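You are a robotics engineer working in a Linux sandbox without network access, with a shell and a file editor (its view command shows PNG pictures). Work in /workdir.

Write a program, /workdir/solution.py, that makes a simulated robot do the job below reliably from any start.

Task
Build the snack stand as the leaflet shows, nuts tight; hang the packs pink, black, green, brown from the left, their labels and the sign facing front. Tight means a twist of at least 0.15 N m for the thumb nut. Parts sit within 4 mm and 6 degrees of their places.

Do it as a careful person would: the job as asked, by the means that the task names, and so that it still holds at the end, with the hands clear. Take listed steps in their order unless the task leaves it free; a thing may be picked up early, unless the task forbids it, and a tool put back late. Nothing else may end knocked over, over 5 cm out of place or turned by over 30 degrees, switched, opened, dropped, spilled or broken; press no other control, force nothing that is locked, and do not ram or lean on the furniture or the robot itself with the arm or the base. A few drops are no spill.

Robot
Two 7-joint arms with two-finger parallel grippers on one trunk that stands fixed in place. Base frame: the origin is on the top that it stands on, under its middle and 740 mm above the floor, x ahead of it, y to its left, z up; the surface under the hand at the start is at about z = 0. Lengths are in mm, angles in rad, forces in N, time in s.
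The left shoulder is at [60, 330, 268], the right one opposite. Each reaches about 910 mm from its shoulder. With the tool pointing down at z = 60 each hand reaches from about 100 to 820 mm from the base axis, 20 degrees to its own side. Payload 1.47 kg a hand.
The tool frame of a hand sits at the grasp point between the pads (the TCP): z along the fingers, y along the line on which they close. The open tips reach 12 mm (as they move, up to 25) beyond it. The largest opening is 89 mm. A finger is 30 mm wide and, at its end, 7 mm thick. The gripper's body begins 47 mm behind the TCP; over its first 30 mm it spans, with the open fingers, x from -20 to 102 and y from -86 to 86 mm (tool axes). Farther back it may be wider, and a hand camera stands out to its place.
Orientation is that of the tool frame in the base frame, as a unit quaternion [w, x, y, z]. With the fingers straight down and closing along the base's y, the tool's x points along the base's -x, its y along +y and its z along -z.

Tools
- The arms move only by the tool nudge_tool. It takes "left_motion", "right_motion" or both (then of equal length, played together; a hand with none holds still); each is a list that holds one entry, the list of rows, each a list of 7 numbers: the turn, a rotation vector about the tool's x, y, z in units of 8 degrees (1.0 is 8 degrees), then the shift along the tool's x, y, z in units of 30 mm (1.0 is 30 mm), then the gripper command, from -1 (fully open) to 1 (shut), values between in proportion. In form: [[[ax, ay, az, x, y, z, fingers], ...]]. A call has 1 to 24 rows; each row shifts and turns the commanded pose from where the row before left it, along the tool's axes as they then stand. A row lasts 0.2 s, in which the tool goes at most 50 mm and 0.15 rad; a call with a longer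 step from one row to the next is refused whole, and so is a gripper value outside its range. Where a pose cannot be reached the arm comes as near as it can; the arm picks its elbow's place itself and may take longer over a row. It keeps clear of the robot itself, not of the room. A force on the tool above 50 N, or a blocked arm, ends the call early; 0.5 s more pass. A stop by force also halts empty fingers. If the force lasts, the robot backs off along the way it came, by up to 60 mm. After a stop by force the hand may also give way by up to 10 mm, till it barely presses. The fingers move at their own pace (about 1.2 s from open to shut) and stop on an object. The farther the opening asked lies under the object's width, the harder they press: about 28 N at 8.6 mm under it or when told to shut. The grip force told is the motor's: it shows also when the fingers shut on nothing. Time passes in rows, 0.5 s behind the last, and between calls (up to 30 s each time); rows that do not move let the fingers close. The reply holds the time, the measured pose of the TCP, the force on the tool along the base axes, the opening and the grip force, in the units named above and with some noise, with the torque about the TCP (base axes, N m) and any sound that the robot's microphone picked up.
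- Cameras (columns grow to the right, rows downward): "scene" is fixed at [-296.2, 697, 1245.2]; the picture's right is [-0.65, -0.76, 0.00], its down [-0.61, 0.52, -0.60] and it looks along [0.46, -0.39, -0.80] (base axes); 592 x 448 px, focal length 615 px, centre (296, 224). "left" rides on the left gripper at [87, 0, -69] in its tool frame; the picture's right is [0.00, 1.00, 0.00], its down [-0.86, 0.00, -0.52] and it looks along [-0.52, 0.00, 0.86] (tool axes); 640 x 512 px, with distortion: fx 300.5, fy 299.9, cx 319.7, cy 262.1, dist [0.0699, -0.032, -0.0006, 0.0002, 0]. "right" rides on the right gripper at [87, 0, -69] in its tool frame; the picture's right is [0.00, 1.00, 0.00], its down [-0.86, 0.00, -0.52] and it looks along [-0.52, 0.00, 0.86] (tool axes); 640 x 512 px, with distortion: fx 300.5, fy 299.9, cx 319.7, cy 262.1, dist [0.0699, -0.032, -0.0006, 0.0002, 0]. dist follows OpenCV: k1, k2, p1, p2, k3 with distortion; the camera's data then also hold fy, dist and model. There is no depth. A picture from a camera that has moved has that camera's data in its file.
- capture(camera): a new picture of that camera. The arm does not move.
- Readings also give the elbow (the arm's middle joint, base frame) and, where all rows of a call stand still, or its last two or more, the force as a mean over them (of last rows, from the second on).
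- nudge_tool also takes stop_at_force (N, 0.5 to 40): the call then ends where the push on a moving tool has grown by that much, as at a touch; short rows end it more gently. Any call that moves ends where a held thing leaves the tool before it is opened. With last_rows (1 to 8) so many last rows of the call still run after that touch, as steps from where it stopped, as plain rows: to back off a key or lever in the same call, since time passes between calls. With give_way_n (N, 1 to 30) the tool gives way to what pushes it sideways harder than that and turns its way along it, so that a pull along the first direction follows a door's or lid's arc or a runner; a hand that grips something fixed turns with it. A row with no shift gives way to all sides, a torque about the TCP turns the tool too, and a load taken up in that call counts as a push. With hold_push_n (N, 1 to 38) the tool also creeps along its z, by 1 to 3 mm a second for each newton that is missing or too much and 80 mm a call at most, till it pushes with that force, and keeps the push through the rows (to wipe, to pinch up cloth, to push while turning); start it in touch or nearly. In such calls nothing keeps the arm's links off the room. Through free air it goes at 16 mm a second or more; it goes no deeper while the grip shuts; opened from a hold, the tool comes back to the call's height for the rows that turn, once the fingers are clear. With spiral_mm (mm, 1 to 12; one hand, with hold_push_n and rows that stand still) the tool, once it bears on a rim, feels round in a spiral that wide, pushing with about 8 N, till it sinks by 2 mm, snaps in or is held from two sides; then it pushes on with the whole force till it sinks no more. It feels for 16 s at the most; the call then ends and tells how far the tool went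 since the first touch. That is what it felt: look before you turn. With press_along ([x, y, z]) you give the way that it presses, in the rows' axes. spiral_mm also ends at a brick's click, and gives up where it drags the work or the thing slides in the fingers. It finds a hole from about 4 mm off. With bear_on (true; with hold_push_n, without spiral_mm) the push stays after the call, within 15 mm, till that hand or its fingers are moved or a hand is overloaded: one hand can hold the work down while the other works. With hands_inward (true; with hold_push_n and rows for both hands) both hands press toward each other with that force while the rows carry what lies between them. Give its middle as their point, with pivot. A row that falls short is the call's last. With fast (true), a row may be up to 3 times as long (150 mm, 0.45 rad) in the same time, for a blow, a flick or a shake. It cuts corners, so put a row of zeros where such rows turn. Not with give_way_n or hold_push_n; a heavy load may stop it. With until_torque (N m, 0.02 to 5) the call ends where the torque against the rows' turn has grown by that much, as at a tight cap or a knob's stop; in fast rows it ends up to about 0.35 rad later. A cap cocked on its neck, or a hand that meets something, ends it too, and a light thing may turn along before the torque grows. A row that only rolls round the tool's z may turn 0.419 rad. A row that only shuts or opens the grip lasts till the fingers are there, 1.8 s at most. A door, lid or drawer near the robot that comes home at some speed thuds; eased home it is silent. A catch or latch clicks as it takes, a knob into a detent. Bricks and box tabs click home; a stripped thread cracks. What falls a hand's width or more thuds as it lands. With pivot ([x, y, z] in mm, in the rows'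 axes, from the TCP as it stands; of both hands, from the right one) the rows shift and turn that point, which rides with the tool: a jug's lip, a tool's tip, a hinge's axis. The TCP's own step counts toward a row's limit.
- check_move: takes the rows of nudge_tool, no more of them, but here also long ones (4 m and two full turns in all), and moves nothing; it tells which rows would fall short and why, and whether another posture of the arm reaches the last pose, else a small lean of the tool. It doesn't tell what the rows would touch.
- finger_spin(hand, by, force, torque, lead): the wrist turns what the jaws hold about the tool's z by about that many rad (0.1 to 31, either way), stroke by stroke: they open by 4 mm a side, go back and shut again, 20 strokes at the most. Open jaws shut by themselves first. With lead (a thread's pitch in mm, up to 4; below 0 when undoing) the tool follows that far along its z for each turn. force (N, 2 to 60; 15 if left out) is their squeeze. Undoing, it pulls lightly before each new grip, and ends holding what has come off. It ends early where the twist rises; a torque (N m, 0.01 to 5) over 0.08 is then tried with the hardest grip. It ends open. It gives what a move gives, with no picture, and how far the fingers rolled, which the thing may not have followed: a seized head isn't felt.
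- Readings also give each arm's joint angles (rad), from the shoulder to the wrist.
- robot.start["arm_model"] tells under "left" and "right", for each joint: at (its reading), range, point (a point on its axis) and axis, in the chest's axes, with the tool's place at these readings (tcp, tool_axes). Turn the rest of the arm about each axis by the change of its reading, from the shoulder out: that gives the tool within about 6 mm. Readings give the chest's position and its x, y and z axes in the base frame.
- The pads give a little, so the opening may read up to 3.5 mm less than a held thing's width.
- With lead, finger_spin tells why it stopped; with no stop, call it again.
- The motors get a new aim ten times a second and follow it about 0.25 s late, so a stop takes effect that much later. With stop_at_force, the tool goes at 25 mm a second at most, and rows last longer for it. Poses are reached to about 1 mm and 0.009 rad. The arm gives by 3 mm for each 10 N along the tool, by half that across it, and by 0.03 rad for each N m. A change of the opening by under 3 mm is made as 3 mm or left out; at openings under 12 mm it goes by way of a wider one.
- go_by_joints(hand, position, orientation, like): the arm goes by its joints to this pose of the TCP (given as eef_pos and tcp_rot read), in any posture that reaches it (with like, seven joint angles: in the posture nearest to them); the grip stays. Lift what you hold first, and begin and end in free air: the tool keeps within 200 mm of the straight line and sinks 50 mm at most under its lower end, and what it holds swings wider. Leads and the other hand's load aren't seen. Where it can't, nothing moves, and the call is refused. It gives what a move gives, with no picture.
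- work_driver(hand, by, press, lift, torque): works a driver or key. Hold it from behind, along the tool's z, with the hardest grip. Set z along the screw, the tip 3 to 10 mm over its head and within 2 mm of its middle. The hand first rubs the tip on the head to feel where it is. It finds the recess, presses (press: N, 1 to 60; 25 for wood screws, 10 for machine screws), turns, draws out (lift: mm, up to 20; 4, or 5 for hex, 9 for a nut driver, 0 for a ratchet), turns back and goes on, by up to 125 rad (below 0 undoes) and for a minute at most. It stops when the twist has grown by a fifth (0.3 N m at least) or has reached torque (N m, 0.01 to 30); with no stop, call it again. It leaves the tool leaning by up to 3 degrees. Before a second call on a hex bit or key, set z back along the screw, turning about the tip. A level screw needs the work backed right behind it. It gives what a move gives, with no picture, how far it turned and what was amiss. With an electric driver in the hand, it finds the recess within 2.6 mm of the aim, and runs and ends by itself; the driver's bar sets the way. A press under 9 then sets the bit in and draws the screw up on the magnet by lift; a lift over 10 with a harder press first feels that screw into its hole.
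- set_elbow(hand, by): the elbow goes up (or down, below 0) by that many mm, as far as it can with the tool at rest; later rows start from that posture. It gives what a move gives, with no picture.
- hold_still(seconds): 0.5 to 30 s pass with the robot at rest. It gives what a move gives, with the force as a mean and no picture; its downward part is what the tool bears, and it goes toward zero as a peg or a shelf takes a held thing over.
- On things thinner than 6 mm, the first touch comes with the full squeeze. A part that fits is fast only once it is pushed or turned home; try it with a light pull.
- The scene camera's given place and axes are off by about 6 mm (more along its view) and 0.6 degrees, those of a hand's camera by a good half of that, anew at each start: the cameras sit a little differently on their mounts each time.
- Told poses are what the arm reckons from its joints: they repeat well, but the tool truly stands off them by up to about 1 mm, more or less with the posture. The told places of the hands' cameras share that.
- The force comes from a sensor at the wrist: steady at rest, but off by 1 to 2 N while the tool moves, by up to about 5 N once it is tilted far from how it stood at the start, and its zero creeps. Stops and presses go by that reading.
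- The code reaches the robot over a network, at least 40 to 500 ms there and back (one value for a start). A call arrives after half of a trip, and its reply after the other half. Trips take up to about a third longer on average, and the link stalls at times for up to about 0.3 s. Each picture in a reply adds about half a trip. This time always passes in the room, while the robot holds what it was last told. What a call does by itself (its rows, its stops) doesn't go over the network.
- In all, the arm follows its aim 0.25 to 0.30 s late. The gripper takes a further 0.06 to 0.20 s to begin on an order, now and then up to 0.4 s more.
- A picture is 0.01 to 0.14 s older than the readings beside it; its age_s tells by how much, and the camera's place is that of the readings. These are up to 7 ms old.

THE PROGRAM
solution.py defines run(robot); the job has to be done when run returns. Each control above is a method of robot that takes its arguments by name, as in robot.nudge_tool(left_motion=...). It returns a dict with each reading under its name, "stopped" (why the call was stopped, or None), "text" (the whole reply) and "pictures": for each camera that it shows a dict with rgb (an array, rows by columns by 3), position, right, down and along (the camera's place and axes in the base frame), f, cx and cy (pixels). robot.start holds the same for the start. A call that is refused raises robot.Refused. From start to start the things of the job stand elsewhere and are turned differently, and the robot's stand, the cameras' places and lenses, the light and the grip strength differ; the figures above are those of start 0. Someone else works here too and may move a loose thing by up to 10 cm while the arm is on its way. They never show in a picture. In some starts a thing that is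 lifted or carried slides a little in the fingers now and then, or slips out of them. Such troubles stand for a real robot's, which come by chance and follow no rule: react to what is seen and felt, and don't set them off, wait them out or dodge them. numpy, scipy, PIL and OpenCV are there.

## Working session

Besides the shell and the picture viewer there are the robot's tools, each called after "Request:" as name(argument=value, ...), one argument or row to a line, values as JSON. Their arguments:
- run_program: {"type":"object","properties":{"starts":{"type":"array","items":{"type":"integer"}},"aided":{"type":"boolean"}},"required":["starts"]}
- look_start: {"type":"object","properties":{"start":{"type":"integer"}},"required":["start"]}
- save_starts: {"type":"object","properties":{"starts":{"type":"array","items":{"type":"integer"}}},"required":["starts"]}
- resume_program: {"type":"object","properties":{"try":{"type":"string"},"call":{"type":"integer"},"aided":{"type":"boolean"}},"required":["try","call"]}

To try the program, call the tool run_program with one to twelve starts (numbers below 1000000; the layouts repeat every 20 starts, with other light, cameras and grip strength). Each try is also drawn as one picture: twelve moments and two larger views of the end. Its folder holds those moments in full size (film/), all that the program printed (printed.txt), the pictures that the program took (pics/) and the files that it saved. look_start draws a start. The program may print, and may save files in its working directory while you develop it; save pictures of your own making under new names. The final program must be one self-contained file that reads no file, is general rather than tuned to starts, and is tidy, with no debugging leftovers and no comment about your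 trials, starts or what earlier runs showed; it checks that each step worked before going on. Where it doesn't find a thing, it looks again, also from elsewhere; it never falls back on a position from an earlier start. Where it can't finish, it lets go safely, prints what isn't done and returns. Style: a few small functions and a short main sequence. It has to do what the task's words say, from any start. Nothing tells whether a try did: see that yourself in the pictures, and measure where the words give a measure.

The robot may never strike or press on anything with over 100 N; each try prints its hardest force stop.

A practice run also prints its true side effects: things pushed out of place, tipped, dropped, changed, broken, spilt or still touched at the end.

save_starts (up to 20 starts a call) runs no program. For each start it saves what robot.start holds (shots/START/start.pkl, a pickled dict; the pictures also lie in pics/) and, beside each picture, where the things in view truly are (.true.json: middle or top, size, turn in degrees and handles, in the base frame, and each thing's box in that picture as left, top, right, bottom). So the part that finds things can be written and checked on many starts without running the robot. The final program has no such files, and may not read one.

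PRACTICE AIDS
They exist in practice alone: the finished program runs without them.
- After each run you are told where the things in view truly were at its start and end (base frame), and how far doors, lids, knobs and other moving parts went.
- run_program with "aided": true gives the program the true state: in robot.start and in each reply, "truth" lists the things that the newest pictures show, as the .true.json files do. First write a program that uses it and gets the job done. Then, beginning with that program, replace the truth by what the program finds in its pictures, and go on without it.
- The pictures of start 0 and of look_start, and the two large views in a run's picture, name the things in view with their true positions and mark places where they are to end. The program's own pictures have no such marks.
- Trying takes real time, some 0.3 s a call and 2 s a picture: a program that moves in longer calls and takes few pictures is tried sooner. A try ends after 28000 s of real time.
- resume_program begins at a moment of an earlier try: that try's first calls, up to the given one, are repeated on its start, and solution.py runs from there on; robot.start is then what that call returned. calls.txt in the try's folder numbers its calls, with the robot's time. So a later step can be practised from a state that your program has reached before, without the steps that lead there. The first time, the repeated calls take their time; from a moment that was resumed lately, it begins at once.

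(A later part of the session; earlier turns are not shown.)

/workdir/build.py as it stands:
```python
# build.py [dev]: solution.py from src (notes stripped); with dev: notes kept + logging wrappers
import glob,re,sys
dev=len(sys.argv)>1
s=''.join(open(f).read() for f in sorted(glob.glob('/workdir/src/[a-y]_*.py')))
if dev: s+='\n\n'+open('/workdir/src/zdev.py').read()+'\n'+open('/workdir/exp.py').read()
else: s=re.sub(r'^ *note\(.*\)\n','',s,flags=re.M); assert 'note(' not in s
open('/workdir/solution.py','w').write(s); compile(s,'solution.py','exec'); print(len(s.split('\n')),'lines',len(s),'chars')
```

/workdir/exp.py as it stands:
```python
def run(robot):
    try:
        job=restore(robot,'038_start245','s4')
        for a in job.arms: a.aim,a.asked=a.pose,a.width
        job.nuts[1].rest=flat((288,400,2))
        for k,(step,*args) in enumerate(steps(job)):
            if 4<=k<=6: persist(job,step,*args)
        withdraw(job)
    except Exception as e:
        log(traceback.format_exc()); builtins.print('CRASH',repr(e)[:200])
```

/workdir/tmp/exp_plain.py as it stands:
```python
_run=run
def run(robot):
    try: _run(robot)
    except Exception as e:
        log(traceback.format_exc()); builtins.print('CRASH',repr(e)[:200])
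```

```bash
cd /workdir && cp tmp/exp_plain.py exp.py && cat dryall && rm -rf tmp/src_w13a && cp -r src tmp/src_w13a && timeout 570 env WALL=28 ./dryall 3,4,7,8,9,10 2>&1 | cut -c1-160 | tail -30
```

```text
#!/bin/bash
cd /workdir; ./py dry.py $1 0 1 2 3 4 5 6 7 8 9 > tmp/dry_0.txt 2>&1 & ./py dry.py $1 10 11 12 13 14 15 16 17 18 19 > tmp/dry_1.txt 2>&1; wait; cat tmp/dry_0.txt tmp/dry_1.txt
0 3:L-0 1wall slack0.09 4:L8 1rail slack0.05 7:L-0 3part slack0.07 8:L6 2part 9:L9 2part slack0.09 10:s0s0L-0 2part 14s
1 3:L8 -1rail slack0.04 4:L-0 2part slack0.08 7:L0 2part slack0.04 8:L-0 2part slack0.04 9:s0s0L-0 1part slack0.08 10:L0 3rail 12s
2 3:L-0 2part 4:L-4 2part slack0.06 7:L0 0part 8:L0 3part 9:L-0 3part 10:L0 1leaf 19s
3 3:L4 1rail slack0.05 4:L-0 2part slack0.04 7:L42 2wall 8:L-0 3part 9:L-0 2part 10:L-0 2part 8s
4 3:L10 2part slack0.08 4:L-0 2part slack0.06 7:L-0 2part 8:s0L-0 2part 9:L13 4rail slack0.06 10:L-0 3part 9s
5 3:L-0 1part slack0.04 4:L8 1part slack0.07 7:s0L45 2part slack0.04 8:L0 3part slack0.05 9:s0L-0 2part 10:s0L0 2part 14s
6 3:L4 1part slack0.06 4:L8 1part slack0.04 7:L-0 2part slack0.04 8:L-0 2part slack0.05 9:L-0 3part 10:L-0 2part 8s
7 3:L24 3part slack0.05 4:L-24 1rail slack0.05 7:L0 3part slack0.04 8:L0 2rail slack0.07 9:L-0 3part 10:L0 2leaf 9s
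8 3:L-8 2part slack0.06 4:L4 2part slack0.04 7:L-0 3part 8:L0 2part 9:L0 4rail 10:L-0 2part 18s
9 3:L-15 -2part slack0.04 4:L4 1part slack0.07 7:L-15 2rail slack0.06 8:L0 2part slack0.04 9:L-0 2part 10:s7L40 2part 12s
10 3:L-0 1part slack0.09 4:L8 1part slack0.04 7:L0 2part slack0.04 8:L0 2part slack0.05 9:L-0 2part 10:L-0 2part 10s
11 3:L8 -1rail slack0.06 7:L-15 2rail slack0.05 8:L0 3part 9:L-0 2part 10:s0L-0 2wall slack0.09 9s
12 3:L4 1rail slack0.08 4:L4 2part slack0.06 7:L-0 3part 8:L0 3part 9:L-0 3part 10:L-0 3part 9s
13 3:L8 0rail slack0.08 4:L8 1part slack0.05 7:L0 3part slack0.04 8:L-0 3part 9:L0 2part 10:s0s0L0 2part 11s
14 3:L8 1part slack0.06 4:L-8 2part slack0.07 7:L1 1rail slack0.04 8:L0 4rail 9:L42 2wall 10:L-0 3part 12s
15 3:L4 1part slack0.07 4:L4 2part slack0.04 7:L0 2part slack0.04 8:L0 4part 9:s0s0L-0 2part 10:L0 3rail slack0.09 11s
16 3:L-0 2part slack0.07 4:L-4 2part slack0.05 7:L0 3rail slack0.09 8:L0 2part 9:L-0 2part 10:L-0 2part 19s
17 3:L-0 1part slack0.06 4:L4 2part slack0.05 7:L-1 2rail 8:L0 2part 9:L-0 2part 10:L0 1leaf 14s
18 3:L0 2part 4:L4 2part slack0.04 7:L-30 1rail 8:L0 2part 9:L-0 2part 10:L-0 2part 9s
19 3:L12 2part slack0.07 4:L4 2part slack0.05 7:L0 3rail slack0.05 8:L0 3part 9:L5 1rail 10:L-0 3part 10s
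```

```bash
cd /workdir && python build.py dev
```

```text
1776 lines 91418 chars
```

Request:
run_program(
  starts=[260,262,263,265,266,268,271,274,275,276,277,278],
)

```text
start 260: the program ran to its end; ended at 1685 s after 707 calls; force stops 0; side effects: none; picture: runs/041_start260/film.png
truly, at the start (base frame, mm): stand base middle [226.0, -6.0, 18.0], turned -98.0 degrees; post middle [417.0, 370.0, 101.0], turned -93.0 degrees; post middle [414.0, 306.0, 101.0], turned -93.0 degrees; notched rail middle [393.0, -31.0, 29.0], turned -95.0 degrees; stand sign middle [450.0, -36.0, 50.0], turned -95.0 degrees; hook middle [255.0, 378.0, 27.0], turned -93.0 degrees; pink wafer hang pack middle [325.0, -324.0, 77.0], turned -85.0 degrees; hook middle [340.0, 254.0, 30.0], turned -175.0 degrees; spiral biscuit hang pack middle [201.0, -335.0, 77.0], turned -85.0 degrees; hook middle [324.0, 371.0, 20.0], turned -159.0 degrees; green wafer hang pack middle [387.0, -319.0, 77.0], turned -85.0 degrees; hook middle [379.0, 285.0, 20.0], turned 2.0 degrees; chocolate wafer hang pack middle [264.0, -329.0, 77.0], turned -85.0 degrees; thumb nut middle [157.0, 397.0, 6.0], turned 179.0 degrees; thumb nut middle [230.0, 251.0, 6.0], turned -19.0 degrees; rail rest middle [414.0, -33.0, 13.0], turned -95.0 degrees
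truly, at the end (base frame, mm): stand base middle [227.0, -5.0, 18.0], turned -98.0 degrees; post middle [276.0, 180.0, 103.0], turned 167.0 degrees; post middle [220.0, -196.0, 103.0], turned 148.0 degrees; notched rail middle [254.0, -9.0, 193.0], turned -99.0 degrees; stand sign middle [450.0, -36.0, 50.0], turned -95.0 degrees; hook middle [245.0, 122.0, 195.0], turned -99.0 degrees; pink wafer hang pack middle [241.0, 123.0, 123.0], turned -98.0 degrees; hook middle [206.0, -134.0, 196.0], turned -98.0 degrees; spiral biscuit hang pack middle [229.0, 38.0, 123.0], turned -99.0 degrees; hook middle [232.0, 38.0, 195.0], turned -99.0 degrees; green wafer hang pack middle [216.0, -47.0, 123.0], turned -98.0 degrees; hook middle [219.0, -47.0, 195.0], turned -99.0 degrees; chocolate wafer hang pack middle [322.0, -298.0, 22.0], turned 29.0 degrees; thumb nut middle [276.0, 180.0, 192.0], turned 164.0 degrees; thumb nut middle [220.0, -196.0, 192.0], turned -89.0 degrees
brown pack: it slipped from the right hand
brown pack: it slipped from the right hand
brown pack: the brown pack is not where it was
brown pack: the brown pack is not where it was
brown pack: the brown pack is not where it was
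brown pack: the brown pack is not where it was
Stopped: the brown pack could not be fitted. Not done: set_pack (brown pack), set_sign (sign)

start 262: the program ran to its end; ended at 1189 s after 530 calls; force stops 0; side effects: none; picture: runs/041_start262/film.png
truly, at the start (base frame, mm): stand base middle [281.0, -133.0, 18.0], turned -88.0 degrees; post middle [462.0, 207.0, 101.0], turned -90.0 degrees; post middle [462.0, 143.0, 101.0], turned -90.0 degrees; notched rail middle [414.0, -183.0, 29.0], turned -95.0 degrees; stand sign middle [472.0, -188.0, 50.0], turned -95.0 degrees; hook middle [415.0, 250.0, 16.0], turned -86.0 degrees; pink wafer hang pack middle [350.0, -496.0, 77.0], turned -88.0 degrees; hook middle [300.0, 143.0, 26.0], turned -90.0 degrees; spiral biscuit hang pack middle [226.0, -500.0, 77.0], turned -88.0 degrees; hook middle [375.0, 142.0, 26.0], turned -89.0 degrees; green wafer hang pack middle [412.0, -494.0, 77.0], turned -88.0 degrees; hook middle [502.0, 127.0, 16.0], turned 158.0 degrees; chocolate wafer hang pack middle [289.0, -498.0, 77.0], turned -88.0 degrees; thumb nut middle [294.0, 180.0, 10.0], turned -90.0 degrees; thumb nut middle [235.0, 143.0, 10.0], turned -90.0 degrees; pouch tray middle [319.0, -497.0, 9.0], turned -88.0 degrees
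truly, at the end (base frame, mm): stand base middle [281.0, -133.0, 18.0], turned -88.0 degrees; post middle [296.0, 57.0, 103.0], turned 147.0 degrees; post middle [309.0, -323.0, 103.0], turned 157.0 degrees; notched rail middle [309.0, -132.0, 193.0], turned -88.0 degrees; stand sign middle [325.0, -133.0, 231.0], turned -88.0 degrees; hook middle [285.0, -262.0, 195.0], turned -88.0 degrees; pink wafer hang pack middle [274.0, -5.0, 123.0], turned -88.0 degrees; hook middle [276.0, -5.0, 195.0], turned -88.0 degrees; spiral biscuit hang pack middle [276.0, -90.0, 123.0], turned -87.0 degrees; hook middle [279.0, -90.0, 195.0], turned -88.0 degrees; green wafer hang pack middle [280.0, -177.0, 123.0], turned -87.0 degrees; hook middle [282.0, -177.0, 195.0], turned -88.0 degrees; chocolate wafer hang pack middle [284.0, -262.0, 123.0], turned -88.0 degrees; thumb nut middle [309.0, -323.0, 192.0], turned -65.0 degrees; thumb nut middle [296.0, 57.0, 192.0], turned -3.0 degrees

start 263: the program ran to its end; ended at 1309 s after 577 calls; force stops 0; side effects: none; picture: runs/041_start263/film.png
truly, at the start (base frame, mm): stand base middle [285.0, -51.0, 18.0], turned -88.0 degrees; post middle [465.0, 329.0, 101.0], turned -83.0 degrees; post middle [473.0, 265.0, 101.0], turned -83.0 degrees; notched rail middle [428.0, -34.0, 29.0], turned -89.0 degrees; stand sign middle [485.0, -33.0, 50.0], turned -89.0 degrees; hook middle [202.0, 369.0, 9.0], turned 160.0 degrees; pink wafer hang pack middle [342.0, -372.0, 77.0], turned -77.0 degrees; hook middle [311.0, 246.0, 27.0], turned -83.0 degrees; spiral biscuit hang pack middle [221.0, -400.0, 77.0], turned -77.0 degrees; hook middle [378.0, 318.0, 26.0], turned -83.0 degrees; green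 wafer hang pack middle [403.0, -358.0, 77.0], turned -77.0 degrees; hook middle [386.0, 255.0, 26.0], turned -83.0 degrees; chocolate wafer hang pack middle [282.0, -386.0, 77.0], turned -77.0 degrees; thumb nut middle [240.0, 301.0, 10.0], turned -83.0 degrees; thumb nut middle [247.0, 238.0, 10.0], turned -83.0 degrees; pouch tray middle [312.0, -379.0, 9.0], turned -77.0 degrees
truly, at the end (base frame, mm): stand base middle [286.0, -50.0, 18.0], turned -88.0 degrees; post middle [300.0, 140.0, 103.0], turned -166.0 degrees; post middle [316.0, -239.0, 103.0], turned 155.0 degrees; notched rail middle [314.0, -50.0, 193.0], turned -88.0 degrees; stand sign middle [330.0, -49.0, 231.0], turned -88.0 degrees; hook middle [290.0, -179.0, 195.0], turned -88.0 degrees; pink wafer hang pack middle [277.0, 79.0, 123.0], turned -88.0 degrees; hook middle [280.0, 79.0, 195.0], turned -88.0 degrees; spiral biscuit hang pack middle [280.0, -7.0, 123.0], turned -88.0 degrees; hook middle [287.0, -93.0, 195.0], turned -88.0 degrees; green wafer hang pack middle [284.0, -93.0, 123.0], turned -88.0 degrees; hook middle [284.0, -7.0, 195.0], turned -88.0 degrees; chocolate wafer hang pack middle [288.0, -179.0, 123.0], turned -87.0 degrees; thumb nut middle [300.0, 140.0, 192.0], turned 25.0 degrees; thumb nut middle [316.0, -239.0, 192.0], turned 176.0 degrees

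start 265: the program ran to its end; ended at 1678 s after 678 calls; force stops 0; side effects: none; picture: runs/041_start265/film.png
truly, at the start (base frame, mm): stand base middle [228.0, 23.0, 18.0], turned -88.0 degrees; post middle [412.0, 357.0, 101.0], turned -90.0 degrees; post middle [412.0, 293.0, 101.0], turned -90.0 degrees; notched rail middle [362.0, -35.0, 29.0], turned -85.0 degrees; stand sign middle [419.0, -30.0, 50.0], turned -85.0 degrees; hook middle [256.0, 380.0, 9.0], turned 112.0 degrees; pink wafer hang pack middle [335.0, -338.0, 77.0], turned -85.0 degrees; hook middle [250.0, 293.0, 27.0], turned -90.0 degrees; spiral biscuit hang pack middle [211.0, -348.0, 77.0], turned -85.0 degrees; hook middle [325.0, 408.0, 30.0], turned -39.0 degrees; green wafer hang pack middle [397.0, -332.0, 77.0], turned -85.0 degrees; hook middle [325.0, 293.0, 26.0], turned -90.0 degrees; chocolate wafer hang pack middle [274.0, -343.0, 77.0], turned -85.0 degrees; thumb nut middle [185.0, 357.0, 10.0], turned -90.0 degrees; thumb nut middle [185.0, 293.0, 10.0], turned -90.0 degrees; rail rest middle [383.0, -33.0, 13.0], turned -85.0 degrees
truly, at the end (base frame, mm): stand base middle [228.0, 23.0, 18.0], turned -88.0 degrees; post middle [244.0, 213.0, 103.0], turned 165.0 degrees; post middle [255.0, -166.0, 103.0], turned -179.0 degrees; notched rail middle [256.0, 23.0, 193.0], turned -89.0 degrees; stand sign middle [419.0, -30.0, 50.0], turned -85.0 degrees; hook middle [231.0, -107.0, 196.0], turned -88.0 degrees; pink wafer hang pack middle [221.0, 151.0, 123.0], turned -88.0 degrees; hook middle [226.0, 66.0, 195.0], turned -89.0 degrees; spiral biscuit hang pack middle [223.0, 66.0, 123.0], turned -88.0 degrees; hook middle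 [228.0, -20.0, 195.0], turned -89.0 degrees; green wafer hang pack middle [225.0, -20.0, 123.0], turned -88.0 degrees; hook middle [224.0, 151.0, 195.0], turned -89.0 degrees; chocolate wafer hang pack middle [163.0, -276.0, 32.0], turned -158.0 degrees; thumb nut middle [255.0, -166.0, 192.0], turned -177.0 degrees; thumb nut middle [244.0, 213.0, 192.0], turned -138.0 degrees
brown pack: it slipped from the right hand
brown pack: the brown pack is not where it was
brown pack: the brown pack is not where it was
brown pack: the brown pack is not where it was
brown pack: the brown pack is not where it was
brown pack: the brown pack is not where it was
Stopped: the brown pack could not be fitted. Not done: set_pack (brown pack), set_sign (sign)

start 266: the program ran to its end; ended at 1195 s after 526 calls; force stops 0; side effects: none; picture: runs/041_start266/film.png
truly, at the start (base frame, mm): stand base middle [226.0, -29.0, 18.0], turned -83.0 degrees; post middle [431.0, 335.0, 101.0], turned -100.0 degrees; post middle [420.0, 272.0, 101.0], turned -100.0 degrees; notched rail middle [362.0, -28.0, 29.0], turned -90.0 degrees; stand sign middle [420.0, -28.0, 50.0], turned -90.0 degrees; hook middle [271.0, 364.0, 27.0], turned -100.0 degrees; pink wafer hang pack middle [328.0, -351.0, 77.0], turned -98.0 degrees; hook middle [260.0, 301.0, 27.0], turned -100.0 degrees; spiral biscuit hang pack middle [205.0, -333.0, 77.0], turned -98.0 degrees; hook middle [345.0, 351.0, 26.0], turned -100.0 degrees; green wafer hang pack middle [389.0, -360.0, 77.0], turned -98.0 degrees; hook middle [333.0, 288.0, 26.0], turned -100.0 degrees; chocolate wafer hang pack middle [267.0, -342.0, 77.0], turned -98.0 degrees; thumb nut middle [251.0, 261.0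, 8.0], turned 31.0 degrees; thumb nut middle [194.0, 301.0, 10.0], turned -149.0 degrees; pouch tray middle [297.0, -347.0, 9.0], turned -98.0 degrees
truly, at the end (base frame, mm): stand base middle [227.0, -29.0, 18.0], turned -83.0 degrees; post middle [224.0, 162.0, 103.0], turned 174.0 degrees; post middle [273.0, -214.0, 103.0], turned 172.0 degrees; notched rail middle [254.0, -26.0, 193.0], turned -83.0 degrees; stand sign middle [271.0, -24.0, 231.0], turned -83.0 degrees; hook middle [242.0, -157.0, 195.0], turned -83.0 degrees; pink wafer hang pack middle [208.0, 99.0, 123.0], turned -82.0 degrees; hook middle [210.0, 99.0, 195.0], turned -83.0 degrees; spiral biscuit hang pack middle [219.0, 13.0, 123.0], turned -83.0 degrees; hook middle [231.0, -72.0, 195.0], turned -83.0 degrees; green wafer hang pack middle [230.0, -72.0, 123.0], turned -82.0 degrees; hook middle [221.0, 13.0, 195.0], turned -83.0 degrees; chocolate wafer hang pack middle [241.0, -157.0, 123.0], turned -83.0 degrees; thumb nut middle [272.0, -214.0, 192.0], turned 128.0 degrees; thumb nut middle [224.0, 162.0, 192.0], turned 91.0 degrees

start 268: the program ran to its end; ended at 1142 s after 488 calls; force stops 0; side effects: none; picture: runs/041_start268/film.png
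truly, at the start (base frame, mm): stand base middle [243.0, -131.0, 18.0], turned -92.0 degrees; post middle [409.0, 238.0, 101.0], turned -86.0 degrees; post middle [414.0, 174.0, 101.0], turned -86.0 degrees; notched rail middle [365.0, -114.0, 29.0], turned -90.0 degrees; stand sign middle [423.0, -114.0, 50.0], turned -90.0 degrees; hook middle [296.0, 249.0, 20.0], turned 154.0 degrees; pink wafer hang pack middle [329.0, -435.0, 77.0], turned -87.0 degrees; hook middle [251.0, 162.0, 27.0], turned -86.0 degrees; hook middle [363.0, 275.0, 20.0], turned -174.0 degrees; green wafer hang pack middle [391.0, -431.0, 77.0], turned -87.0 degrees; hook middle [326.0, 168.0, 26.0], turned -86.0 degrees; thumb nut middle [178.0, 236.0, 10.0], turned -109.0 degrees; thumb nut middle [187.0, 157.0, 10.0], turned -86.0 degrees; pouch tray middle [298.0, -436.0, 9.0], turned -87.0 degrees; rail rest middle [387.0, -114.0, 13.0], turned -90.0 degrees; leaflet middle [564.0, 199.0, 133.0], turned -90.0 degrees
truly, at the end (base frame, mm): stand base middle [243.0, -131.0, 18.0], turned -92.0 degrees; post middle [271.0, 58.0, 103.0], turned 178.0 degrees; post middle [258.0, -322.0, 103.0], turned 143.0 degrees; notched rail middle [271.0, -133.0, 193.0], turned -92.0 degrees; stand sign middle [287.0, -135.0, 231.0], turned -92.0 degrees; hook middle [244.0, -88.0, 195.0], turned -92.0 degrees; pink wafer hang pack middle [243.0, -3.0, 123.0], turned -91.0 degrees; hook middle [246.0, -3.0, 195.0], turned -92.0 degrees; spiral biscuit hang pack middle [240.0, -88.0, 123.0], turned -92.0 degrees; hook middle [238.0, -261.0, 195.0], turned -92.0 degrees; green wafer hang pack middle [238.0, -175.0, 123.0], turned -92.0 degrees; hook middle [241.0, -175.0, 195.0], turned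 -92.0 degrees; chocolate wafer hang pack middle [236.0, -261.0, 123.0], turned -92.0 degrees; thumb nut middle [270.0, 58.0, 192.0], turned 96.0 degrees; thumb nut middle [258.0, -322.0, 192.0], turned 40.0 degrees

start 271: the program ran to its end; ended at 1199 s after 509 calls; force stops 0; side effects: none; picture: runs/041_start271/film.png
truly, at the start (base frame, mm): stand base middle [221.0, -70.0, 18.0], turned -91.0 degrees; post middle [411.0, 298.0, 101.0], turned -86.0 degrees; post middle [415.0, 234.0, 101.0], turned -86.0 degrees; notched rail middle [354.0, -81.0, 29.0], turned -89.0 degrees; stand sign middle [411.0, -80.0, 50.0], turned -89.0 degrees; hook middle [251.0, 263.0, 20.0], turned 167.0 degrees; pink wafer hang pack middle [333.0, -395.0, 77.0], turned -98.0 degrees; spiral biscuit hang pack middle [210.0, -377.0, 77.0], turned -98.0 degrees; hook middle [323.0, 293.0, 26.0], turned -86.0 degrees; green wafer hang pack middle [394.0, -404.0, 77.0], turned -98.0 degrees; hook middle [397.0, 363.0, 30.0], turned 2.0 degrees; chocolate wafer hang pack middle [272.0, -386.0, 77.0], turned -98.0 degrees; thumb nut middle [184.0, 283.0, 10.0], turned -86.0 degrees; thumb nut middle [188.0, 219.0, 10.0], turned -86.0 degrees; pouch tray middle [303.0, -390.0, 9.0], turned -98.0 degrees; rail rest middle [376.0, -80.0, 13.0], turned -89.0 degrees
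truly, at the end (base frame, mm): stand base middle [221.0, -70.0, 18.0], turned -91.0 degrees; post middle [247.0, 119.0, 103.0], turned -158.0 degrees; post middle [239.0, -261.0, 103.0], turned -179.0 degrees; notched rail middle [250.0, -72.0, 193.0], turned -91.0 degrees; stand sign middle [263.0, -73.0, 231.0], turned -91.0 degrees; hook middle [224.0, 58.0, 195.0], turned -91.0 degrees; pink wafer hang pack middle [221.0, 58.0, 123.0], turned -91.0 degrees; hook middle [222.0, -29.0, 195.0], turned -91.0 degrees; spiral biscuit hang pack middle [220.0, -29.0, 123.0], turned -91.0 degrees; hook middle [220.0, -114.0, 195.0], turned -91.0 degrees; green wafer hang pack middle [219.0, -114.0, 123.0], turned -91.0 degrees; hook middle [219.0, -201.0, 195.0], turned -91.0 degrees; chocolate wafer hang pack middle [218.0, -200.0, 123.0], turned -91.0 degrees; thumb nut middle [239.0, -261.0, 192.0], turned -49.0 degrees; thumb nut middle [247.0, 119.0, 192.0], turned 123.0 degrees

start 274: the program ran to its end; ended at 1444 s after 606 calls; force stops 1, the hardest at 50 N; side effects: none; picture: runs/041_start274/film.png
truly, at the start (base frame, mm): stand base middle [249.0, -86.0, 18.0], turned 93.0 degrees; post middle [413.0, 307.0, 101.0], turned -90.0 degrees; post middle [413.0, 243.0, 101.0], turned -90.0 degrees; notched rail middle [374.0, -31.0, 29.0], turned -92.0 degrees; stand sign middle [431.0, -33.0, 50.0], turned -92.0 degrees; hook middle [241.0, 336.0, 20.0], turned 128.0 degrees; pink wafer hang pack middle [308.0, -419.0, 77.0], turned -104.0 degrees; hook middle [269.0, 201.0, 16.0], turned -91.0 degrees; hook middle [312.0, 367.0, 9.0], turned -165.0 degrees; green wafer hang pack middle [368.0, -435.0, 77.0], turned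 -104.0 degrees; hook middle [325.0, 243.0, 26.0], turned -90.0 degrees; chocolate wafer hang pack middle [249.0, -404.0, 77.0], turned -104.0 degrees; thumb nut middle [185.0, 307.0, 10.0], turned -90.0 degrees; thumb nut middle [185.0, 243.0, 10.0], turned -90.0 degrees; rail rest middle [396.0, -32.0, 13.0], turned -92.0 degrees; pouch tray middle [278.0, -411.0, 9.0], turned -104.0 degrees
truly, at the end (base frame, mm): stand base middle [249.0, -86.0, 18.0], turned 93.0 degrees; post middle [238.0, -277.0, 103.0], turned 157.0 degrees; post middle [217.0, 102.0, 103.0], turned 170.0 degrees; notched rail middle [221.0, -88.0, 193.0], turned 93.0 degrees; stand sign middle [205.0, -90.0, 231.0], turned 93.0 degrees; hook middle [247.0, -44.0, 195.0], turned 93.0 degrees; pink wafer hang pack middle [258.0, -215.0, 123.0], turned 93.0 degrees; hook middle [252.0, -130.0, 195.0], turned 93.0 degrees; spiral biscuit hang pack middle [254.0, -129.0, 123.0], turned 92.0 degrees; hook middle [243.0, 41.0, 195.0], turned 93.0 degrees; green wafer hang pack middle [250.0, -44.0, 123.0], turned 93.0 degrees; hook middle [256.0, -216.0, 195.0], turned 93.0 degrees; chocolate wafer hang pack middle [244.0, 42.0, 123.0], turned 93.0 degrees; thumb nut middle [217.0, 102.0, 192.0], turned 65.0 degrees; thumb nut middle [238.0, -277.0, 192.0], turned -56.0 degrees
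thumb nut: stopped in row 1 (left hand): the force on the tool passed its limit at 50 N (the readings are from after the stop); the commanded pose is now the measured one

start 275: the program ran to its end; ended at 1213 s after 537 calls; force stops 0; side effects: none; picture: runs/041_start275/film.png
truly, at the start (base frame, mm): stand base middle [249.0, -17.0, 18.0], turned -91.0 degrees; post middle [412.0, 357.0, 101.0], turned -90.0 degrees; post middle [412.0, 293.0, 101.0], turned -90.0 degrees; notched rail middle [379.0, 9.0, 29.0], turned -91.0 degrees; stand sign middle [436.0, 7.0, 50.0], turned -91.0 degrees; hook middle [250.0, 357.0, 27.0], turned -90.0 degrees; pink wafer hang pack middle [334.0, -331.0, 77.0], turned -84.0 degrees; hook middle [355.0, 251.0, 16.0], turned 111.0 degrees; spiral biscuit hang pack middle [211.0, -343.0, 77.0], turned -84.0 degrees; hook middle [425.0, 414.0, 9.0], turned 157.0 degrees; green wafer hang pack middle [396.0, -325.0, 77.0], turned -84.0 degrees; hook middle [318.0, 351.0, 20.0], turned -179.0 degrees; chocolate wafer hang pack middle [273.0, -337.0, 77.0], turned -84.0 degrees; thumb nut middle [198.0, 397.0, 9.0], turned -14.0 degrees; thumb nut middle [220.0, 282.0, 10.0], turned 139.0 degrees; rail rest middle [400.0, 8.0, 13.0], turned -91.0 degrees
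truly, at the end (base frame, mm): stand base middle [249.0, -17.0, 18.0], turned -91.0 degrees; post middle [274.0, 172.0, 103.0], turned -177.0 degrees; post middle [268.0, -207.0, 103.0], turned -168.0 degrees; notched rail middle [277.0, -19.0, 193.0], turned -91.0 degrees; stand sign middle [294.0, -18.0, 231.0], turned -91.0 degrees; hook middle [251.0, 111.0, 195.0], turned -91.0 degrees; pink wafer hang pack middle [249.0, 111.0, 123.0], turned -90.0 degrees; hook middle [248.0, -62.0, 195.0], turned -91.0 degrees; spiral biscuit hang pack middle [247.0, 26.0, 123.0], turned -92.0 degrees; hook middle [246.0, -147.0, 195.0], turned -91.0 degrees; green wafer hang pack middle [245.0, -61.0, 123.0], turned -91.0 degrees; hook middle [249.0, 25.0, 195.0], turned -91.0 degrees; chocolate wafer hang pack middle [245.0, -147.0, 123.0], turned -92.0 degrees; thumb nut middle [274.0, 172.0, 192.0], turned 33.0 degrees; thumb nut middle [268.0, -207.0, 192.0], turned -175.0 degrees

start 276: the program ran to its end; ended at 1406 s after 534 calls; force stops 0; side effects: none; picture: runs/041_start276/film.png
truly, at the start (base frame, mm): stand base middle [299.0, -104.0, 18.0], turned -91.0 degrees; post middle [474.0, 234.0, 101.0], turned -90.0 degrees; post middle [474.0, 170.0, 101.0], turned -90.0 degrees; notched rail middle [435.0, -88.0, 29.0], turned -89.0 degrees; stand sign middle [493.0, -88.0, 50.0], turned -89.0 degrees; hook middle [290.0, 240.0, 20.0], turned -134.0 degrees; pink wafer hang pack middle [384.0, -441.0, 77.0], turned -83.0 degrees; hook middle [311.0, 169.0, 27.0], turned -90.0 degrees; spiral biscuit hang pack middle [261.0, -456.0, 77.0], turned -83.0 degrees; hook middle [386.0, 234.0, 26.0], turned -90.0 degrees;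 green wafer hang pack middle [446.0, -434.0, 77.0], turned -83.0 degrees; hook middle [386.0, 170.0, 26.0], turned -90.0 degrees; chocolate wafer hang pack middle [323.0, -448.0, 77.0], turned -83.0 degrees; thumb nut middle [217.0, 228.0, 8.0], turned -44.0 degrees; thumb nut middle [246.0, 169.0, 10.0], turned -90.0 degrees; pouch tray middle [353.0, -445.0, 9.0], turned -83.0 degrees
truly, at the end (base frame, mm): stand base middle [299.0, -104.0, 18.0], turned -91.0 degrees; post middle [324.0, 85.0, 103.0], turned -168.0 degrees; post middle [318.0, -294.0, 103.0], turned 162.0 degrees; notched rail middle [327.0, -105.0, 193.0], turned -91.0 degrees; stand sign middle [343.0, -107.0, 231.0], turned -91.0 degrees; hook middle [299.0, -62.0, 195.0], turned -91.0 degrees; pink wafer hang pack middle [298.0, 24.0, 123.0], turned -91.0 degrees; hook middle [301.0, 24.0, 195.0], turned -91.0 degrees; spiral biscuit hang pack middle [296.0, -62.0, 123.0], turned -91.0 degrees; hook middle [297.0, -147.0, 195.0], turned -91.0 degrees; green wafer hang pack middle [294.0, -147.0, 123.0], turned -91.0 degrees; hook middle [295.0, -234.0, 195.0], turned -91.0 degrees; chocolate wafer hang pack middle [293.0, -234.0, 123.0], turned -91.0 degrees; thumb nut middle [318.0, -294.0, 192.0], turned -101.0 degrees; thumb nut middle [324.0, 85.0, 192.0], turned 84.0 degrees

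start 277: the program ran to its end; ended at 1252 s after 541 calls; force stops 0; side effects: none; picture: runs/041_start277/film.png
truly, at the start (base frame, mm): stand base middle [274.0, -76.0, 18.0], turned -94.0 degrees; post middle [465.0, 300.0, 101.0], turned -91.0 degrees; post middle [464.0, 236.0, 101.0], turned -91.0 degrees; notched rail middle [401.0, -92.0, 29.0], turned 86.0 degrees; stand sign middle [488.0, -58.0, 50.0], turned -91.0 degrees; hook middle [407.0, 215.0, 23.0], turned 178.0 degrees; pink wafer hang pack middle [364.0, -394.0, 77.0], turned -97.0 degrees; hook middle [301.0, 239.0, 27.0], turned -91.0 degrees; spiral biscuit hang pack middle [241.0, -380.0, 77.0], turned -97.0 degrees; hook middle [377.0, 302.0, 26.0], turned -91.0 degrees; green wafer hang pack middle [425.0, -402.0, 77.0], turned -97.0 degrees; hook middle [484.0, 341.0, 16.0], turned 86.0 degrees; chocolate wafer hang pack middle [303.0, -387.0, 77.0], turned -97.0 degrees; thumb nut middle [209.0, 293.0, 8.0], turned 19.0 degrees; thumb nut middle [237.0, 240.0, 10.0], turned -91.0 degrees; rail rest middle [452.0, -57.0, 13.0], turned -91.0 degrees
truly, at the end (base frame, mm): stand base middle [274.0, -76.0, 18.0], turned -94.0 degrees; post middle [308.0, 112.0, 103.0], turned -178.0 degrees; post middle [284.0, -266.0, 103.0], turned 176.0 degrees; notched rail middle [302.0, -78.0, 193.0], turned -94.0 degrees; stand sign middle [318.0, -80.0, 231.0], turned -94.0 degrees; hook middle [264.0, -205.0, 195.0], turned -94.0 degrees; pink wafer hang pack middle [279.0, 53.0, 123.0], turned -93.0 degrees; hook middle [282.0, 52.0, 195.0], turned -94.0 degrees; spiral biscuit hang pack middle [273.0, -31.0, 123.0], turned -93.0 degrees; hook middle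 [270.0, -118.0, 195.0], turned -94.0 degrees; green wafer hang pack middle [268.0, -117.0, 123.0], turned -93.0 degrees; hook middle [276.0, -32.0, 195.0], turned -94.0 degrees; chocolate wafer hang pack middle [262.0, -205.0, 123.0], turned -94.0 degrees; thumb nut middle [284.0, -266.0, 192.0], turned -1.0 degrees; thumb nut middle [307.0, 112.0, 192.0], turned 92.0 degrees

start 278: the program ran to its end; ended at 1185 s after 411 calls; force stops 0; side effects: none; picture: runs/041_start278/film.png
truly, at the start (base frame, mm): stand base middle [234.0, -127.0, 18.0], turned -85.0 degrees; post middle [418.0, 245.0, 101.0], turned -92.0 degrees; post middle [416.0, 182.0, 101.0], turned -92.0 degrees; notched rail middle [369.0, -112.0, 29.0], turned -92.0 degrees; stand sign middle [426.0, -114.0, 50.0], turned -92.0 degrees; hook middle [205.0, 251.0, 20.0], turned -158.0 degrees; pink wafer hang pack middle [308.0, -467.0, 77.0], turned -105.0 degrees; hook middle [253.0, 188.0, 27.0], turned -92.0 degrees; spiral biscuit hang pack middle [188.0, -436.0, 77.0], turned -105.0 degrees; hook middle [330.0, 249.0, 26.0], turned -92.0 degrees; green wafer hang pack middle [368.0, -483.0, 77.0], turned -105.0 degrees; hook middle [328.0, 185.0, 26.0], turned -92.0 degrees; chocolate wafer hang pack middle [249.0, -452.0, 77.0], turned -105.0 degrees; thumb nut middle [374.0, 290.0, 8.0], turned 25.0 degrees; thumb nut middle [188.0, 191.0, 10.0], turned -92.0 degrees; rail rest middle [390.0, -113.0, 13.0], turned -92.0 degrees
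truly, at the end (base frame, mm): stand base middle [224.0, -111.0, 18.0], turned -99.0 degrees; post middle [373.0, 41.0, 111.0], turned 106.0 degrees; post middle [214.0, -303.0, 103.0], turned 106.0 degrees; notched rail middle [298.0, -136.0, 197.0], turned -115.0 degrees; stand sign middle [428.0, -114.0, 50.0], turned -92.0 degrees; hook middle [206.0, 251.0, 20.0], turned -160.0 degrees; pink wafer hang pack middle [308.0, -467.0, 77.0], turned -105.0 degrees; hook middle [327.0, -16.0, 9.0], turned -176.0 degrees; spiral biscuit hang pack middle [188.0, -436.0, 77.0], turned -105.0 degrees; hook middle [327.0, -8.0, 203.0], turned -115.0 degrees; hook middle [290.0, -86.0, 202.0], turned -115.0 degrees; chocolate wafer hang pack middle [249.0, -452.0, 77.0], turned -105.0 degrees; thumb nut middle [214.0, -305.0, 192.0], turned 32.0 degrees; thumb nut middle [373.0, 39.0, 200.0], turned -7.0 degrees
hook: stopped (left hand): the held thing left the tool; the commanded pose is now the measured one
hook: it slipped from the left hand
hook: stopped (left hand): the held thing left the tool; the commanded pose is now the measured one
hook: the rail is not where it was
hook: the rail is not where it was
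hook: the rail is not where it was
Stopped: the hook could not be fitted. Not done: set_hook (hook), set_hook (hook), set_pack (pink pack), set_pack (black pack), set_pack (green pack), set_pack (brown pack), set_sign (sign)
```

```bash
cd /workdir; W=210 ./lg 041_start278 "step 8" | grep -v "round up" | head -120
```

```text
-- step 8 set_hook
 #254 l go_by t774.9 p[349.5 186.4 179.2] y-90.1 z[-0.004 -0.159] w24.5/0 F[0.6 0. -0.2] [0.4 -0.5 -0. 2.7 0.2 0.9 1.8] 
 #255 picture 255l
 #256 l go_by t779.6 p[349.3 184. 179.2] y89.8 z[0. 0.152] w24.5/0 F[0.3 -0.1 0.] [0.5 -0.4 0. 2.6 -0.1 1.1 -0.9] 
 #257 picture 257l
 #258 l go_by t783.0 p[348.6 184.9 179.4] y-0.1 z[0.156 -0.] w24.5/0 F[0.6 -0.2 -0.1] [0.5 -0.6 -0. 2.7 -0.1 0.8 -2.6] 
 #259 picture 259l
 #260 l nudge1 t801.4 p[348.6 184.8 179.4] y0.0 z[0.156 0.] w27.2/0 F[0.1 0. 0.] M[-0.03 0.08 0.01] 
 * plan seat 0 14.6 [349.4 185.1 49.7] y87.3 z[0.006 -0.004] [253.7 -81.3 219.7] y95.0 z[-0.008 -0.]
 #261 l nudge1 t803.1 p[348.6 184.8 179.4] y0.0 z[0.156 0.] w24.5/0 F[0.6 0.1 0.1] M[-0.03 0.14 0.01] 
 #262 l go_by t809.5 p[349.6 185.1 97.9] y-92.8 z[0.008 -0.003] w24.5/0 F[0.6 0. -0.1] [0.4 -0.3 0. 2.7 0. 0.7 2.] 
 #263 picture 263l
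 * hook check [349.5 185.2 10.7] y-2.7 z[0. -0.001] 0.7 [-0.112 0.27 0.005 0.279 0.344 -0.055]
 #264 l nudge5 t811.6 p[349.3 185.2 74.2] y-92.9 z[0.003 0.003] w24.5/0 F[0.8 -0.1 0.1] M[-0.02 0.16 0.03] saf6 
 #265 l nudge9 t814.1 p[349.4 185.1 49.3] y-92.9 z[0.003 0.003] w24.5/0 F[0.3 0. -0.1] M[-0.01 0.09 0.02] saf6 
 #266 l nudge1 t815.5 p[349.3 185.1 49.2] y-92.9 z[0.003 0.003] w15.0/21 F[0.4 -0.2 0.1] M[0.01 0.12 0.03] 
 #267 l nudge6 t817.4 p[349.1 185. 73.7] y-92.9 z[0.003 0.003] w15.0/21 F[0.3 0.1 -0.4] M[-0.03 0.1 0.02] 
 #268 l nudge2 t818.5 p[348.7 185.3 114.9] y-92.9 z[0.003 0.003] w15.0/21 F[0.4 0.2 -0.3] M[-0.04 0.11 0.01] 
 #269 l go_by t821.0 p[255.6 -106. 324.6] y-85.1 z[-0.007 0.004] w15.0/20 F[0.4 0.1 -0.4] [1. 0. 0.2 1.8 0. 1.4 2.8] 
 #270 l go_by t822.1 p[255.5 -106.6 264.9] y-85.1 z[-0.006 0.003] w15.0/21 F[0.1 -0.1 -0.6] [1. 0. 0.2 1.9 0. 1.2 2.8] UNLIKE [1.1 0. 0. 1.9 0. 1.2 2.8] 
 #271 picture 271l
 * hook in hand [255. -107.1 226.3] y4.9 z[0.014 -0.004] 0.65 [-0.617 0.028 -0.349 0.334 0.273 0.111]
 * hook slid? [254.6 -106.3 227.] y4.3 z[0.024 -0.007] 0.6 0.59 [0.086 0.068 -1.031 0.923 0.468 0.741]
 * rail check [256.9 -125.5 177.8] y5.1 z[0.02 0.001] 0.87 [-0.381 -1.264 -0.142 0.011 0.724 0.029]
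 #272 l nudge1 t824.7 p[254.1 -88.9 264.3] y-85.1 z[-0.014 -0.003] w15.0/21 F[0.6 -0.5 -0.1] M[0.06 0.13 0.01] 
 #273 l nudge24 t830.6 p[254.4 -89.6 228.1] y-85.1 z[-0.014 -0.001] w15.0/21 F[0.6 0.3 0.5] M[-0.03 0.15 0.03] saf3.5 stopped in row 24 (left hand): F
 * enter -1.07
 #274 l nudge9 t832.0 p[253.9 -89.2 228.1] y-85.1 z[-0.014 -0.001] w15.0/21 F[0.5 0.1 0.5] M[0. 0.13 0.02] saf3 stopped in row 4 (left hand): F
 * felt 2.93
 #275 l nudge1 t833.0 p[253.9 -89.4 231.1] y-85.1 z[-0.014 -0.001] w15.0/21 F[0.4 -0.1 -0.8] M[-0.01 0.1 0.02] 
 #276 l nudge1 t833.9 p[253.6 -82.5 231.1] y-85.1 z[-0.014 -0.003] w15.0/21 F[0.5 -0.1 -0.6] M[-0.01 0.13 0.03] 
 #277 l nudge11 t835.9 p[253.5 -82.7 228.] y-85.1 z[-0.014 -0.001] w15.0/21 F[0.3 0.2 0.1] M[-0.02 0.12 0.02] saf3.5 stopped in row 7 (left hand): F
 * enter 5.89
 #278 l nudge1 t836.9 p[253.5 -82.5 230.8] y-85.1 z[-0.014 -0.001] w15.0/21 F[0.6 0.2 -0.4] M[-0.04 0.13 0.02] 
 #279 l nudge1 t837.8 p[253.6 -82.6 230.7] y-85.1 z[-0.014 -0.001] w15.0/21 F[0.7 0. -0.6] M[-0.02 0.16 0.02] 
 #280 l nudge11 t839.9 p[253.2 -83.7 228.1] y-85.1 z[-0.014 -0.001] w15.0/20 F[0.1 0.2 0.5] M[-0.01 0.08 0.03] saf3.5 stopped in row 7 (left hand): F
 * enter 6.0
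 #281 l nudge1 t840.8 p[253.2 -83.6 230.9] y-85.1 z[-0.014 -0.001] w15.0/21 F[0.4 -0.1 -0.5] M[-0.01 0.11 0.02] 
 #282 l nudge1 t841.7 p[252.8 -81.5 231.] y-85.1 z[-0.014 -0.001] w15.0/21 F[0.3 -0.2 -0.5] M[0.01 0.1 0.01] 
 #283 l nudge11 t844.9 p[253.3 -81.2 222.1] y-85.1 z[-0.014 -0.001] w15.0/21 F[0.1 0.1 0.4] M[0.01 0.08 0.03] saf3.5 stopped in row 11 (left hand): F
 * enter -0.01
 #284 l nudge1 t846.1 p[253.4 -81.1 222.] y-85.1 z[-0.014 -0.001] w24.5/0 F[0.8 0.1 -0.3] M[-0.03 0.17 0.03] 
 #285 l nudge6 t848.0 p[253.5 -81.1 282.7] y-85.1 z[-0.014 -0.001] w24.5/0 F[0.6 -0.2 -0.8] M[0.02 0.13 0.04] 
 #286 picture 286l
 * hook check [252.9 -81.1 181.3] y5.3 z[-0.001 -0.006] 0.78 [-0.053 1.52 0.706 0.321 -1.228 0.265]
== s9 after call 286 t848.0 cpu205
-- step 9 set_hook
 #287 l go_by t850.7 p[272.5 191. 191.] y-90.0 z[0.001 -0.154] w24.5/0 F[0.4 0. -0.3] [0.5 -0.8 -0. 2.8 0.1 1.1 2.] 
 #288 picture 288l
 #289 l go_by t855.4 p[272.2 188.9 190.5] y90.2 z[-0.002 0.156] w24.5/0 F[0.4 0.6 -0.3] [0.7 -0.7 0. 2.7 -0.1 1.2 -0.8] 
 #290 picture 290l
 #291 l go_by t858.7 p[271.6 189.8 190.4] y0.1 z[0.156 -0.002] w24.5/0 F[0.5 0.3 -0.3] [0.7 -0.9 -0. 2.9 -0.1 1. -2.4] 
 #292 picture 292l
 #293 l nudge1 t878.5 p[271.6 189.7 190.6] y0.1 z[0.156 -0.002] w27.2/0 F[0.6 0.2 0.] M[-0.05 0.14 0.01] 
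 * plan seat 0 14.6 [274.2 188.2 49.7] y87.9 z[0.005 0.001] [261.5 -168.3 219.5] y95.1 z[-0.02 -0.001]
 #294 l nudge1 t880.2 p[271.6 189.7 190.5] y0.1 z[0.156 -0.002] w24.5/0 F[0.5 -0.2 -0.3] M[0.01 0.11 0.02] 
 #295 l go_by t886.5 p[274.2 188.1 97.9] y-92.3 z[0.01 0.001] w24.5/0 F[0.5 0.1 0.] [0.5 -0.6 0.1 3. 0. 0.7 2.1] 
 #296 picture 296l
 * hook check [274.4 188.4 10.7] y-2.5 z[-0.006 -0.006] 0.72 [0.085 0.217 0.003 0.294 -0.026 -0.327]
 #297 l nudge5 t888.6 p[273.8 188.7 74.5] y-92.3 z[0.01 0.001] w24.5/0 F[0.5 -0.1 -0.1] M[0.01 0.12 0.02] saf6 
 #298 l nudge9 t891.1 p[274.5 188.1 49.3] y-92.3 z[0.002 0.007] w24.5/0 F[0.7 0.3 -0.1] M[-0.05 0.14 0.02] saf6 
 #299 l nudge1 t892.5 p[274.5 188.1 49.2] y-92.3 z[0.004 0.007] w15.0/21 F[0.5 0. 0.] M[-0.02 0.12 0.02] 
 #300 l nudge6 t894.4 p[273.9 188.6 73.1] y-92.3 z[0.004 0.007] w15.0/21 F[0.2 0. -0.5] M[-0.01 0.07 0.] 
 #301 l nudge2 t895.5 p[274. 188.2 114.9] y-92.3 z[0.004 0.007] w15.0/20 F[0.7 0.1 -0.3] M[-0.02 0.13 0.01] 
 #302 l go_by t897.1 p[274. 188.1 175.2] y-92.3 z[0.004 0.007] w15.0/21 F[0.7 0.1 -0.4] [0.5 -0.7 0.1 2.8 0. 1.1 2.1] 
 #303 l go_by t898.6 p[299.7 109. 235.2] y-91.0 z[0.001 0.001] w0.0/15 F[0.8 0.7 0.4] [0.7 -0.5 0. 2.5 0. 1.2 2.3] UNLIKE [1.4 0.3 -0.3 1.4 0.1 1.5 2.8] stopped (left hand): the held thing left the tool; the co
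PRINT hook: stopped (left hand): the held thing left the tool; the commanded pose is now the measured one
 #304 l nudge12 t901.7 p[299.1 110.9 278.5] y-90.9 z[0.001 0.004] w0.0/15 F[0.5 0.3 -0.6] M[-0.07 0.11 0.01] saf12 
PRINT hook: it slipped from the left hand
 #305 l nudge1 t903.3 p[299.1 110.9 278.5] y-90.9 z[0. 0.003] w13.9/0 F[0.6 0.3 -0.3] M[-0.05 0.13 0.] 
 #306 l nudge13 t906.6 p[299.5 110.8 338.1] y-90.9 z[0.001 0.004] w13.9/0 F[0.2 0.3 -0.5] M[-0.06 0.07 0.01] saf10 
 #307 l go_by t908.8 p[159.6 330.3 599.6] y-119.9 z[0. 0.] w13.9/0 F[0.5 0.3 -0.3] [0.4 -0.7 -0.1 1.3 -0.1 2.5 1.4] 
 #308 l nudge1 t910.8 p[159.8 330.1 599.5] y-119.9 z[-0.001 0.002] w88.7/0 F[0.6 0.4 -0.1] M[-0.08 0.13 0.01] 
 #309 l go_by t915.7 p[364.9 215.3 379.1] y44.9 z[-0.196 -0.195] w88.7/0 F[0.3 0.4 -0.2] [0.3 -0.4 -0.1 2. 0.2 1.7 -2.1] 
 #310 picture 310l
 #311 l go_by t919.2 p[271.7 307.3 379.] y155.1 z[0.254 -0.115] w88.7/0 F[0.8 0.1 -0.1] [0. -1.1 -0. 2.5 0.1 1.5 -0.4] 
 #312 picture 312l
 #313 l go_by t923.9 p[357.3 231.8 379.2] y-65.2 z[-0.121 0.256] w88.7/0 F[0.4 0.5 -0.1] [0.4 -0.4 0.1 1.9 -0.2 1.8 2.4] 
 #314 picture 314l
 #315 l go_by t926.7 p[159.1 329.9 600.2] y-120.0 z[-0.002 -0.001] w88.7/0 F[0.9 0.2 -0.2] [0.2 -0.6 -0. 1.3 -0. 2.5 1.2] 
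 #316 r nudge1 t928.4 p[159.7 -330.4 600.3] y119.9 z[0.002 -0.001] w88.4/0 F[-0.3 0.1 -0.2] M[-0.01 -0.05 0.01] 
 #317 r go_by t929.9 p[109.5 -335. 571.7] y120.5 z[-0.001 -0.002] w88.4/0 F[-0.4 -0.1 -0.1] [-0. -0.8 -0. 1.5 -0. 2.5 1.] 
 #318 r go_by t933.1 p[326.4 -213.4 504.9] y-101.9 z[-0.122 -0.2] w88.4/0 F[-0.5 -0.6 -0.1] [0.1 -0.3 0.3 1.5 -0.1 2.1 -1.] 
 #319 r go_by t935.2 p[352.9 -143.3 404.5] y-35.7 z[-0.186 -0.153] w88.4/0 F[-0.4 -0.6 -0.2] [-0.1 -0.2 0.6 1.7 0.1 1.9 -2.1] 
 #320 r go_by t936.4 p[365.1 -90.2 419.2] y-17.8 z[-0.213 -0.123] w88.4/0 F[-0.6 -0.5 -0.3] [-0.1 -0. 0.7 1.5 0.1 1.9 -2.2] 
 #321 r go_by t938.0 p[388.2 -32.9 379.6] y25.0 z[-0.252 -0.117] w88.4/0 F[-0.5 -0.6 -0.1] [0. 0.2 0.8 1.4 -0. 1.9 -2.8] 
 #322 picture 322r
 #323 r go_by t940.3 p[356.5 -338.6 379.5] y-65.3 z[-0.117 0.254] w88.4/0 F[0.6 -0.2 -0.6] [-0.1 -0.5 -0.1 2. 0.2 1.7 -2.2] 
 #324 picture 324r
 #325 r go_by t944.0 p[291.9 -247.5 380.] y-155.1 z[0.253 0.119] w88.4/0 F[0.3 0.8 -0.1] [0.3 -1. -0. 2.4 0. 1.4 -0.1] 
 #326 picture 326r
 #327 r go_by t946.7 p[159.6 -329.9 600.1] y119.9 z[0.002 -0.001] w88.4/0 F[-0.2 0. -0.2] [-0. -0.6 0. 1.3 0. 2.4 1.] 
 * base spot 4 [232.6 -126.9 -0.] y-174.5 z[-0. 0.] 0.84
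 * parts board spot 2 [414.3 215.2 -0.] y-2.3 z[-0. 0.] 0.8
 * sign spot 7 [427.4 -113.5 5.] y-1.8 z[0.002 -0.] 0.84
 * leaflet spot 0 [0. 0. 0.] y0.0 z[0. 0.] 0.0
 * leaflet spot 8 [481.6 152.9 8.6] y4.5 z[0.515 0.032] 0.89
 #328 r go_by t976.0 p[353. -454.9 316.5] y-179.9 z[-0.405 0.002] w88.4/0 F[-0.5 -0.8 -0.2] [-0.3 -0.2 0. 2. -0.1 1.8 -0.3] 
 #329 picture 329r
 #330 r go_by t980.2 p[207.6 -454.6 315.9] y-0.1 z[0.409 -0.002] w88.4/0 F[0.2 1.3 0.] [-1. -1.3 -0.1 2.7 0.3 1.5 2.1] 
 #331 picture 331r
 * pink pack spot 7 [308.7 -467.4 135.8] y-14.7 z[-0.004 -0.001] 0.82
 * black pack spot 7 [188.5 -436.1 135.5] y-14.7 z[-0.01 0.005] 0.87
 * green pack spot 7 [368.4 -483.2 135.3] y-14.6 z[0.011 -0.003] 0.87
 * brown pack spot 28 [248.3 -451.9 136.] y-14.9 z[0.036 -0.003] 0.9
 #332 r go_by t986.0 p[160. -329.9 600.] y120.3 z[0. -0.] w88.4/0 F[-0.2 0.3 -0.4] [-0. -0.6 0. 1.3 0. 2.4 1.] 
 #333 l go_by t988.0 p[355.9 143.5 427.5] y-153.5 z[-0.079 -0.023] w88.7/0 F[0.5 0.6 0.] [0.5 -0.3 -0. 1.8 0.1 1.7 1.] 
 #334 l go_by t989.8 p[301.8 -12.7 161.5] y-179.9 z[-0.154 0.002] w88.7/0 F[0.5 0.2 -0.2] [0.8 -0. 0.1 2.2 0.1 1. 0.8] 
 #335 picture 335l
 #336 l go_by t991.9 p[301.1 -12.7 281.3] y-179.8 z[-0.152 -0.002] w88.7/0 F[0.4 0.4 -0.5] [0.8 -0.1 0.1 2. 0.1 1.4 0.9] 
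 #337 l go_by t994.8 p[245.6 -68.4 262.] y45.1 z[0.288 0.291] w88.7/0 F[0.1 0.8 0.1] [1. 0. 0.3 1.9 -0.4 1.4 -0.9] UNLIKE [1.3 0. 0.1 1.9 -0.4 1.4 -0.9] 
 #338 l go_by t996.0 p[245.4 -68. 202.3] y45.2 z[0.285 0.292] w88.7/0 F[0.4 0.5 -0.4] [1.3 0.1 0.1 2. -0.4 1.3 -0.9] 
 #339 picture 339l
 #340 l nudge1 t1003.0 p[245.8 -67.5 204.7] y47.5 z[0.266 0.295] w47.6/21 F[-0.7 1.6 3.9] M[-0.19 0.32 1.34] 
 * plan lying 0 14.6 [307.3 2.7 32.] y77.6 z[-0.188 -0.523] [414.8 229.5 61.6] y87.7 z[-0.02 -0.5]
 #341 l nudge1 t1004.4 p[245.9 -67.5 204.8] y47.5 z[0.264 0.294] w47.6/21 F[-0.7 1.9 3.7] M[-0.25 0.35 1.33] 
 #342 l go_by t1007.3 p[250.1 -75.1 258.3] y47.2 z[0.282 0.298] w24.8/0 F[2.3 -2.8 0.] [1.2 0.1 0.1 1.9 -0.4 1.4 -0.9] UNLIKE [1.3 0.1 0.1 1.5 -0.3 1.8 -1.] stopped (left hand): the held thing left the tool; th
PRINT hook: stopped (left hand): the held thing left the tool; the commanded pose is now the measured one
 #343 l nudge13 t1010.6 p[250.2 -76.5 323.4] y47.1 z[0.283 0.287] w24.8/0 F[0.4 0.8 -0.4] M[-0.12 0.07 -0.01] saf10 
 * re-based [-1.217 -1.047 -5.04 0.456 0.442 0.056]
```

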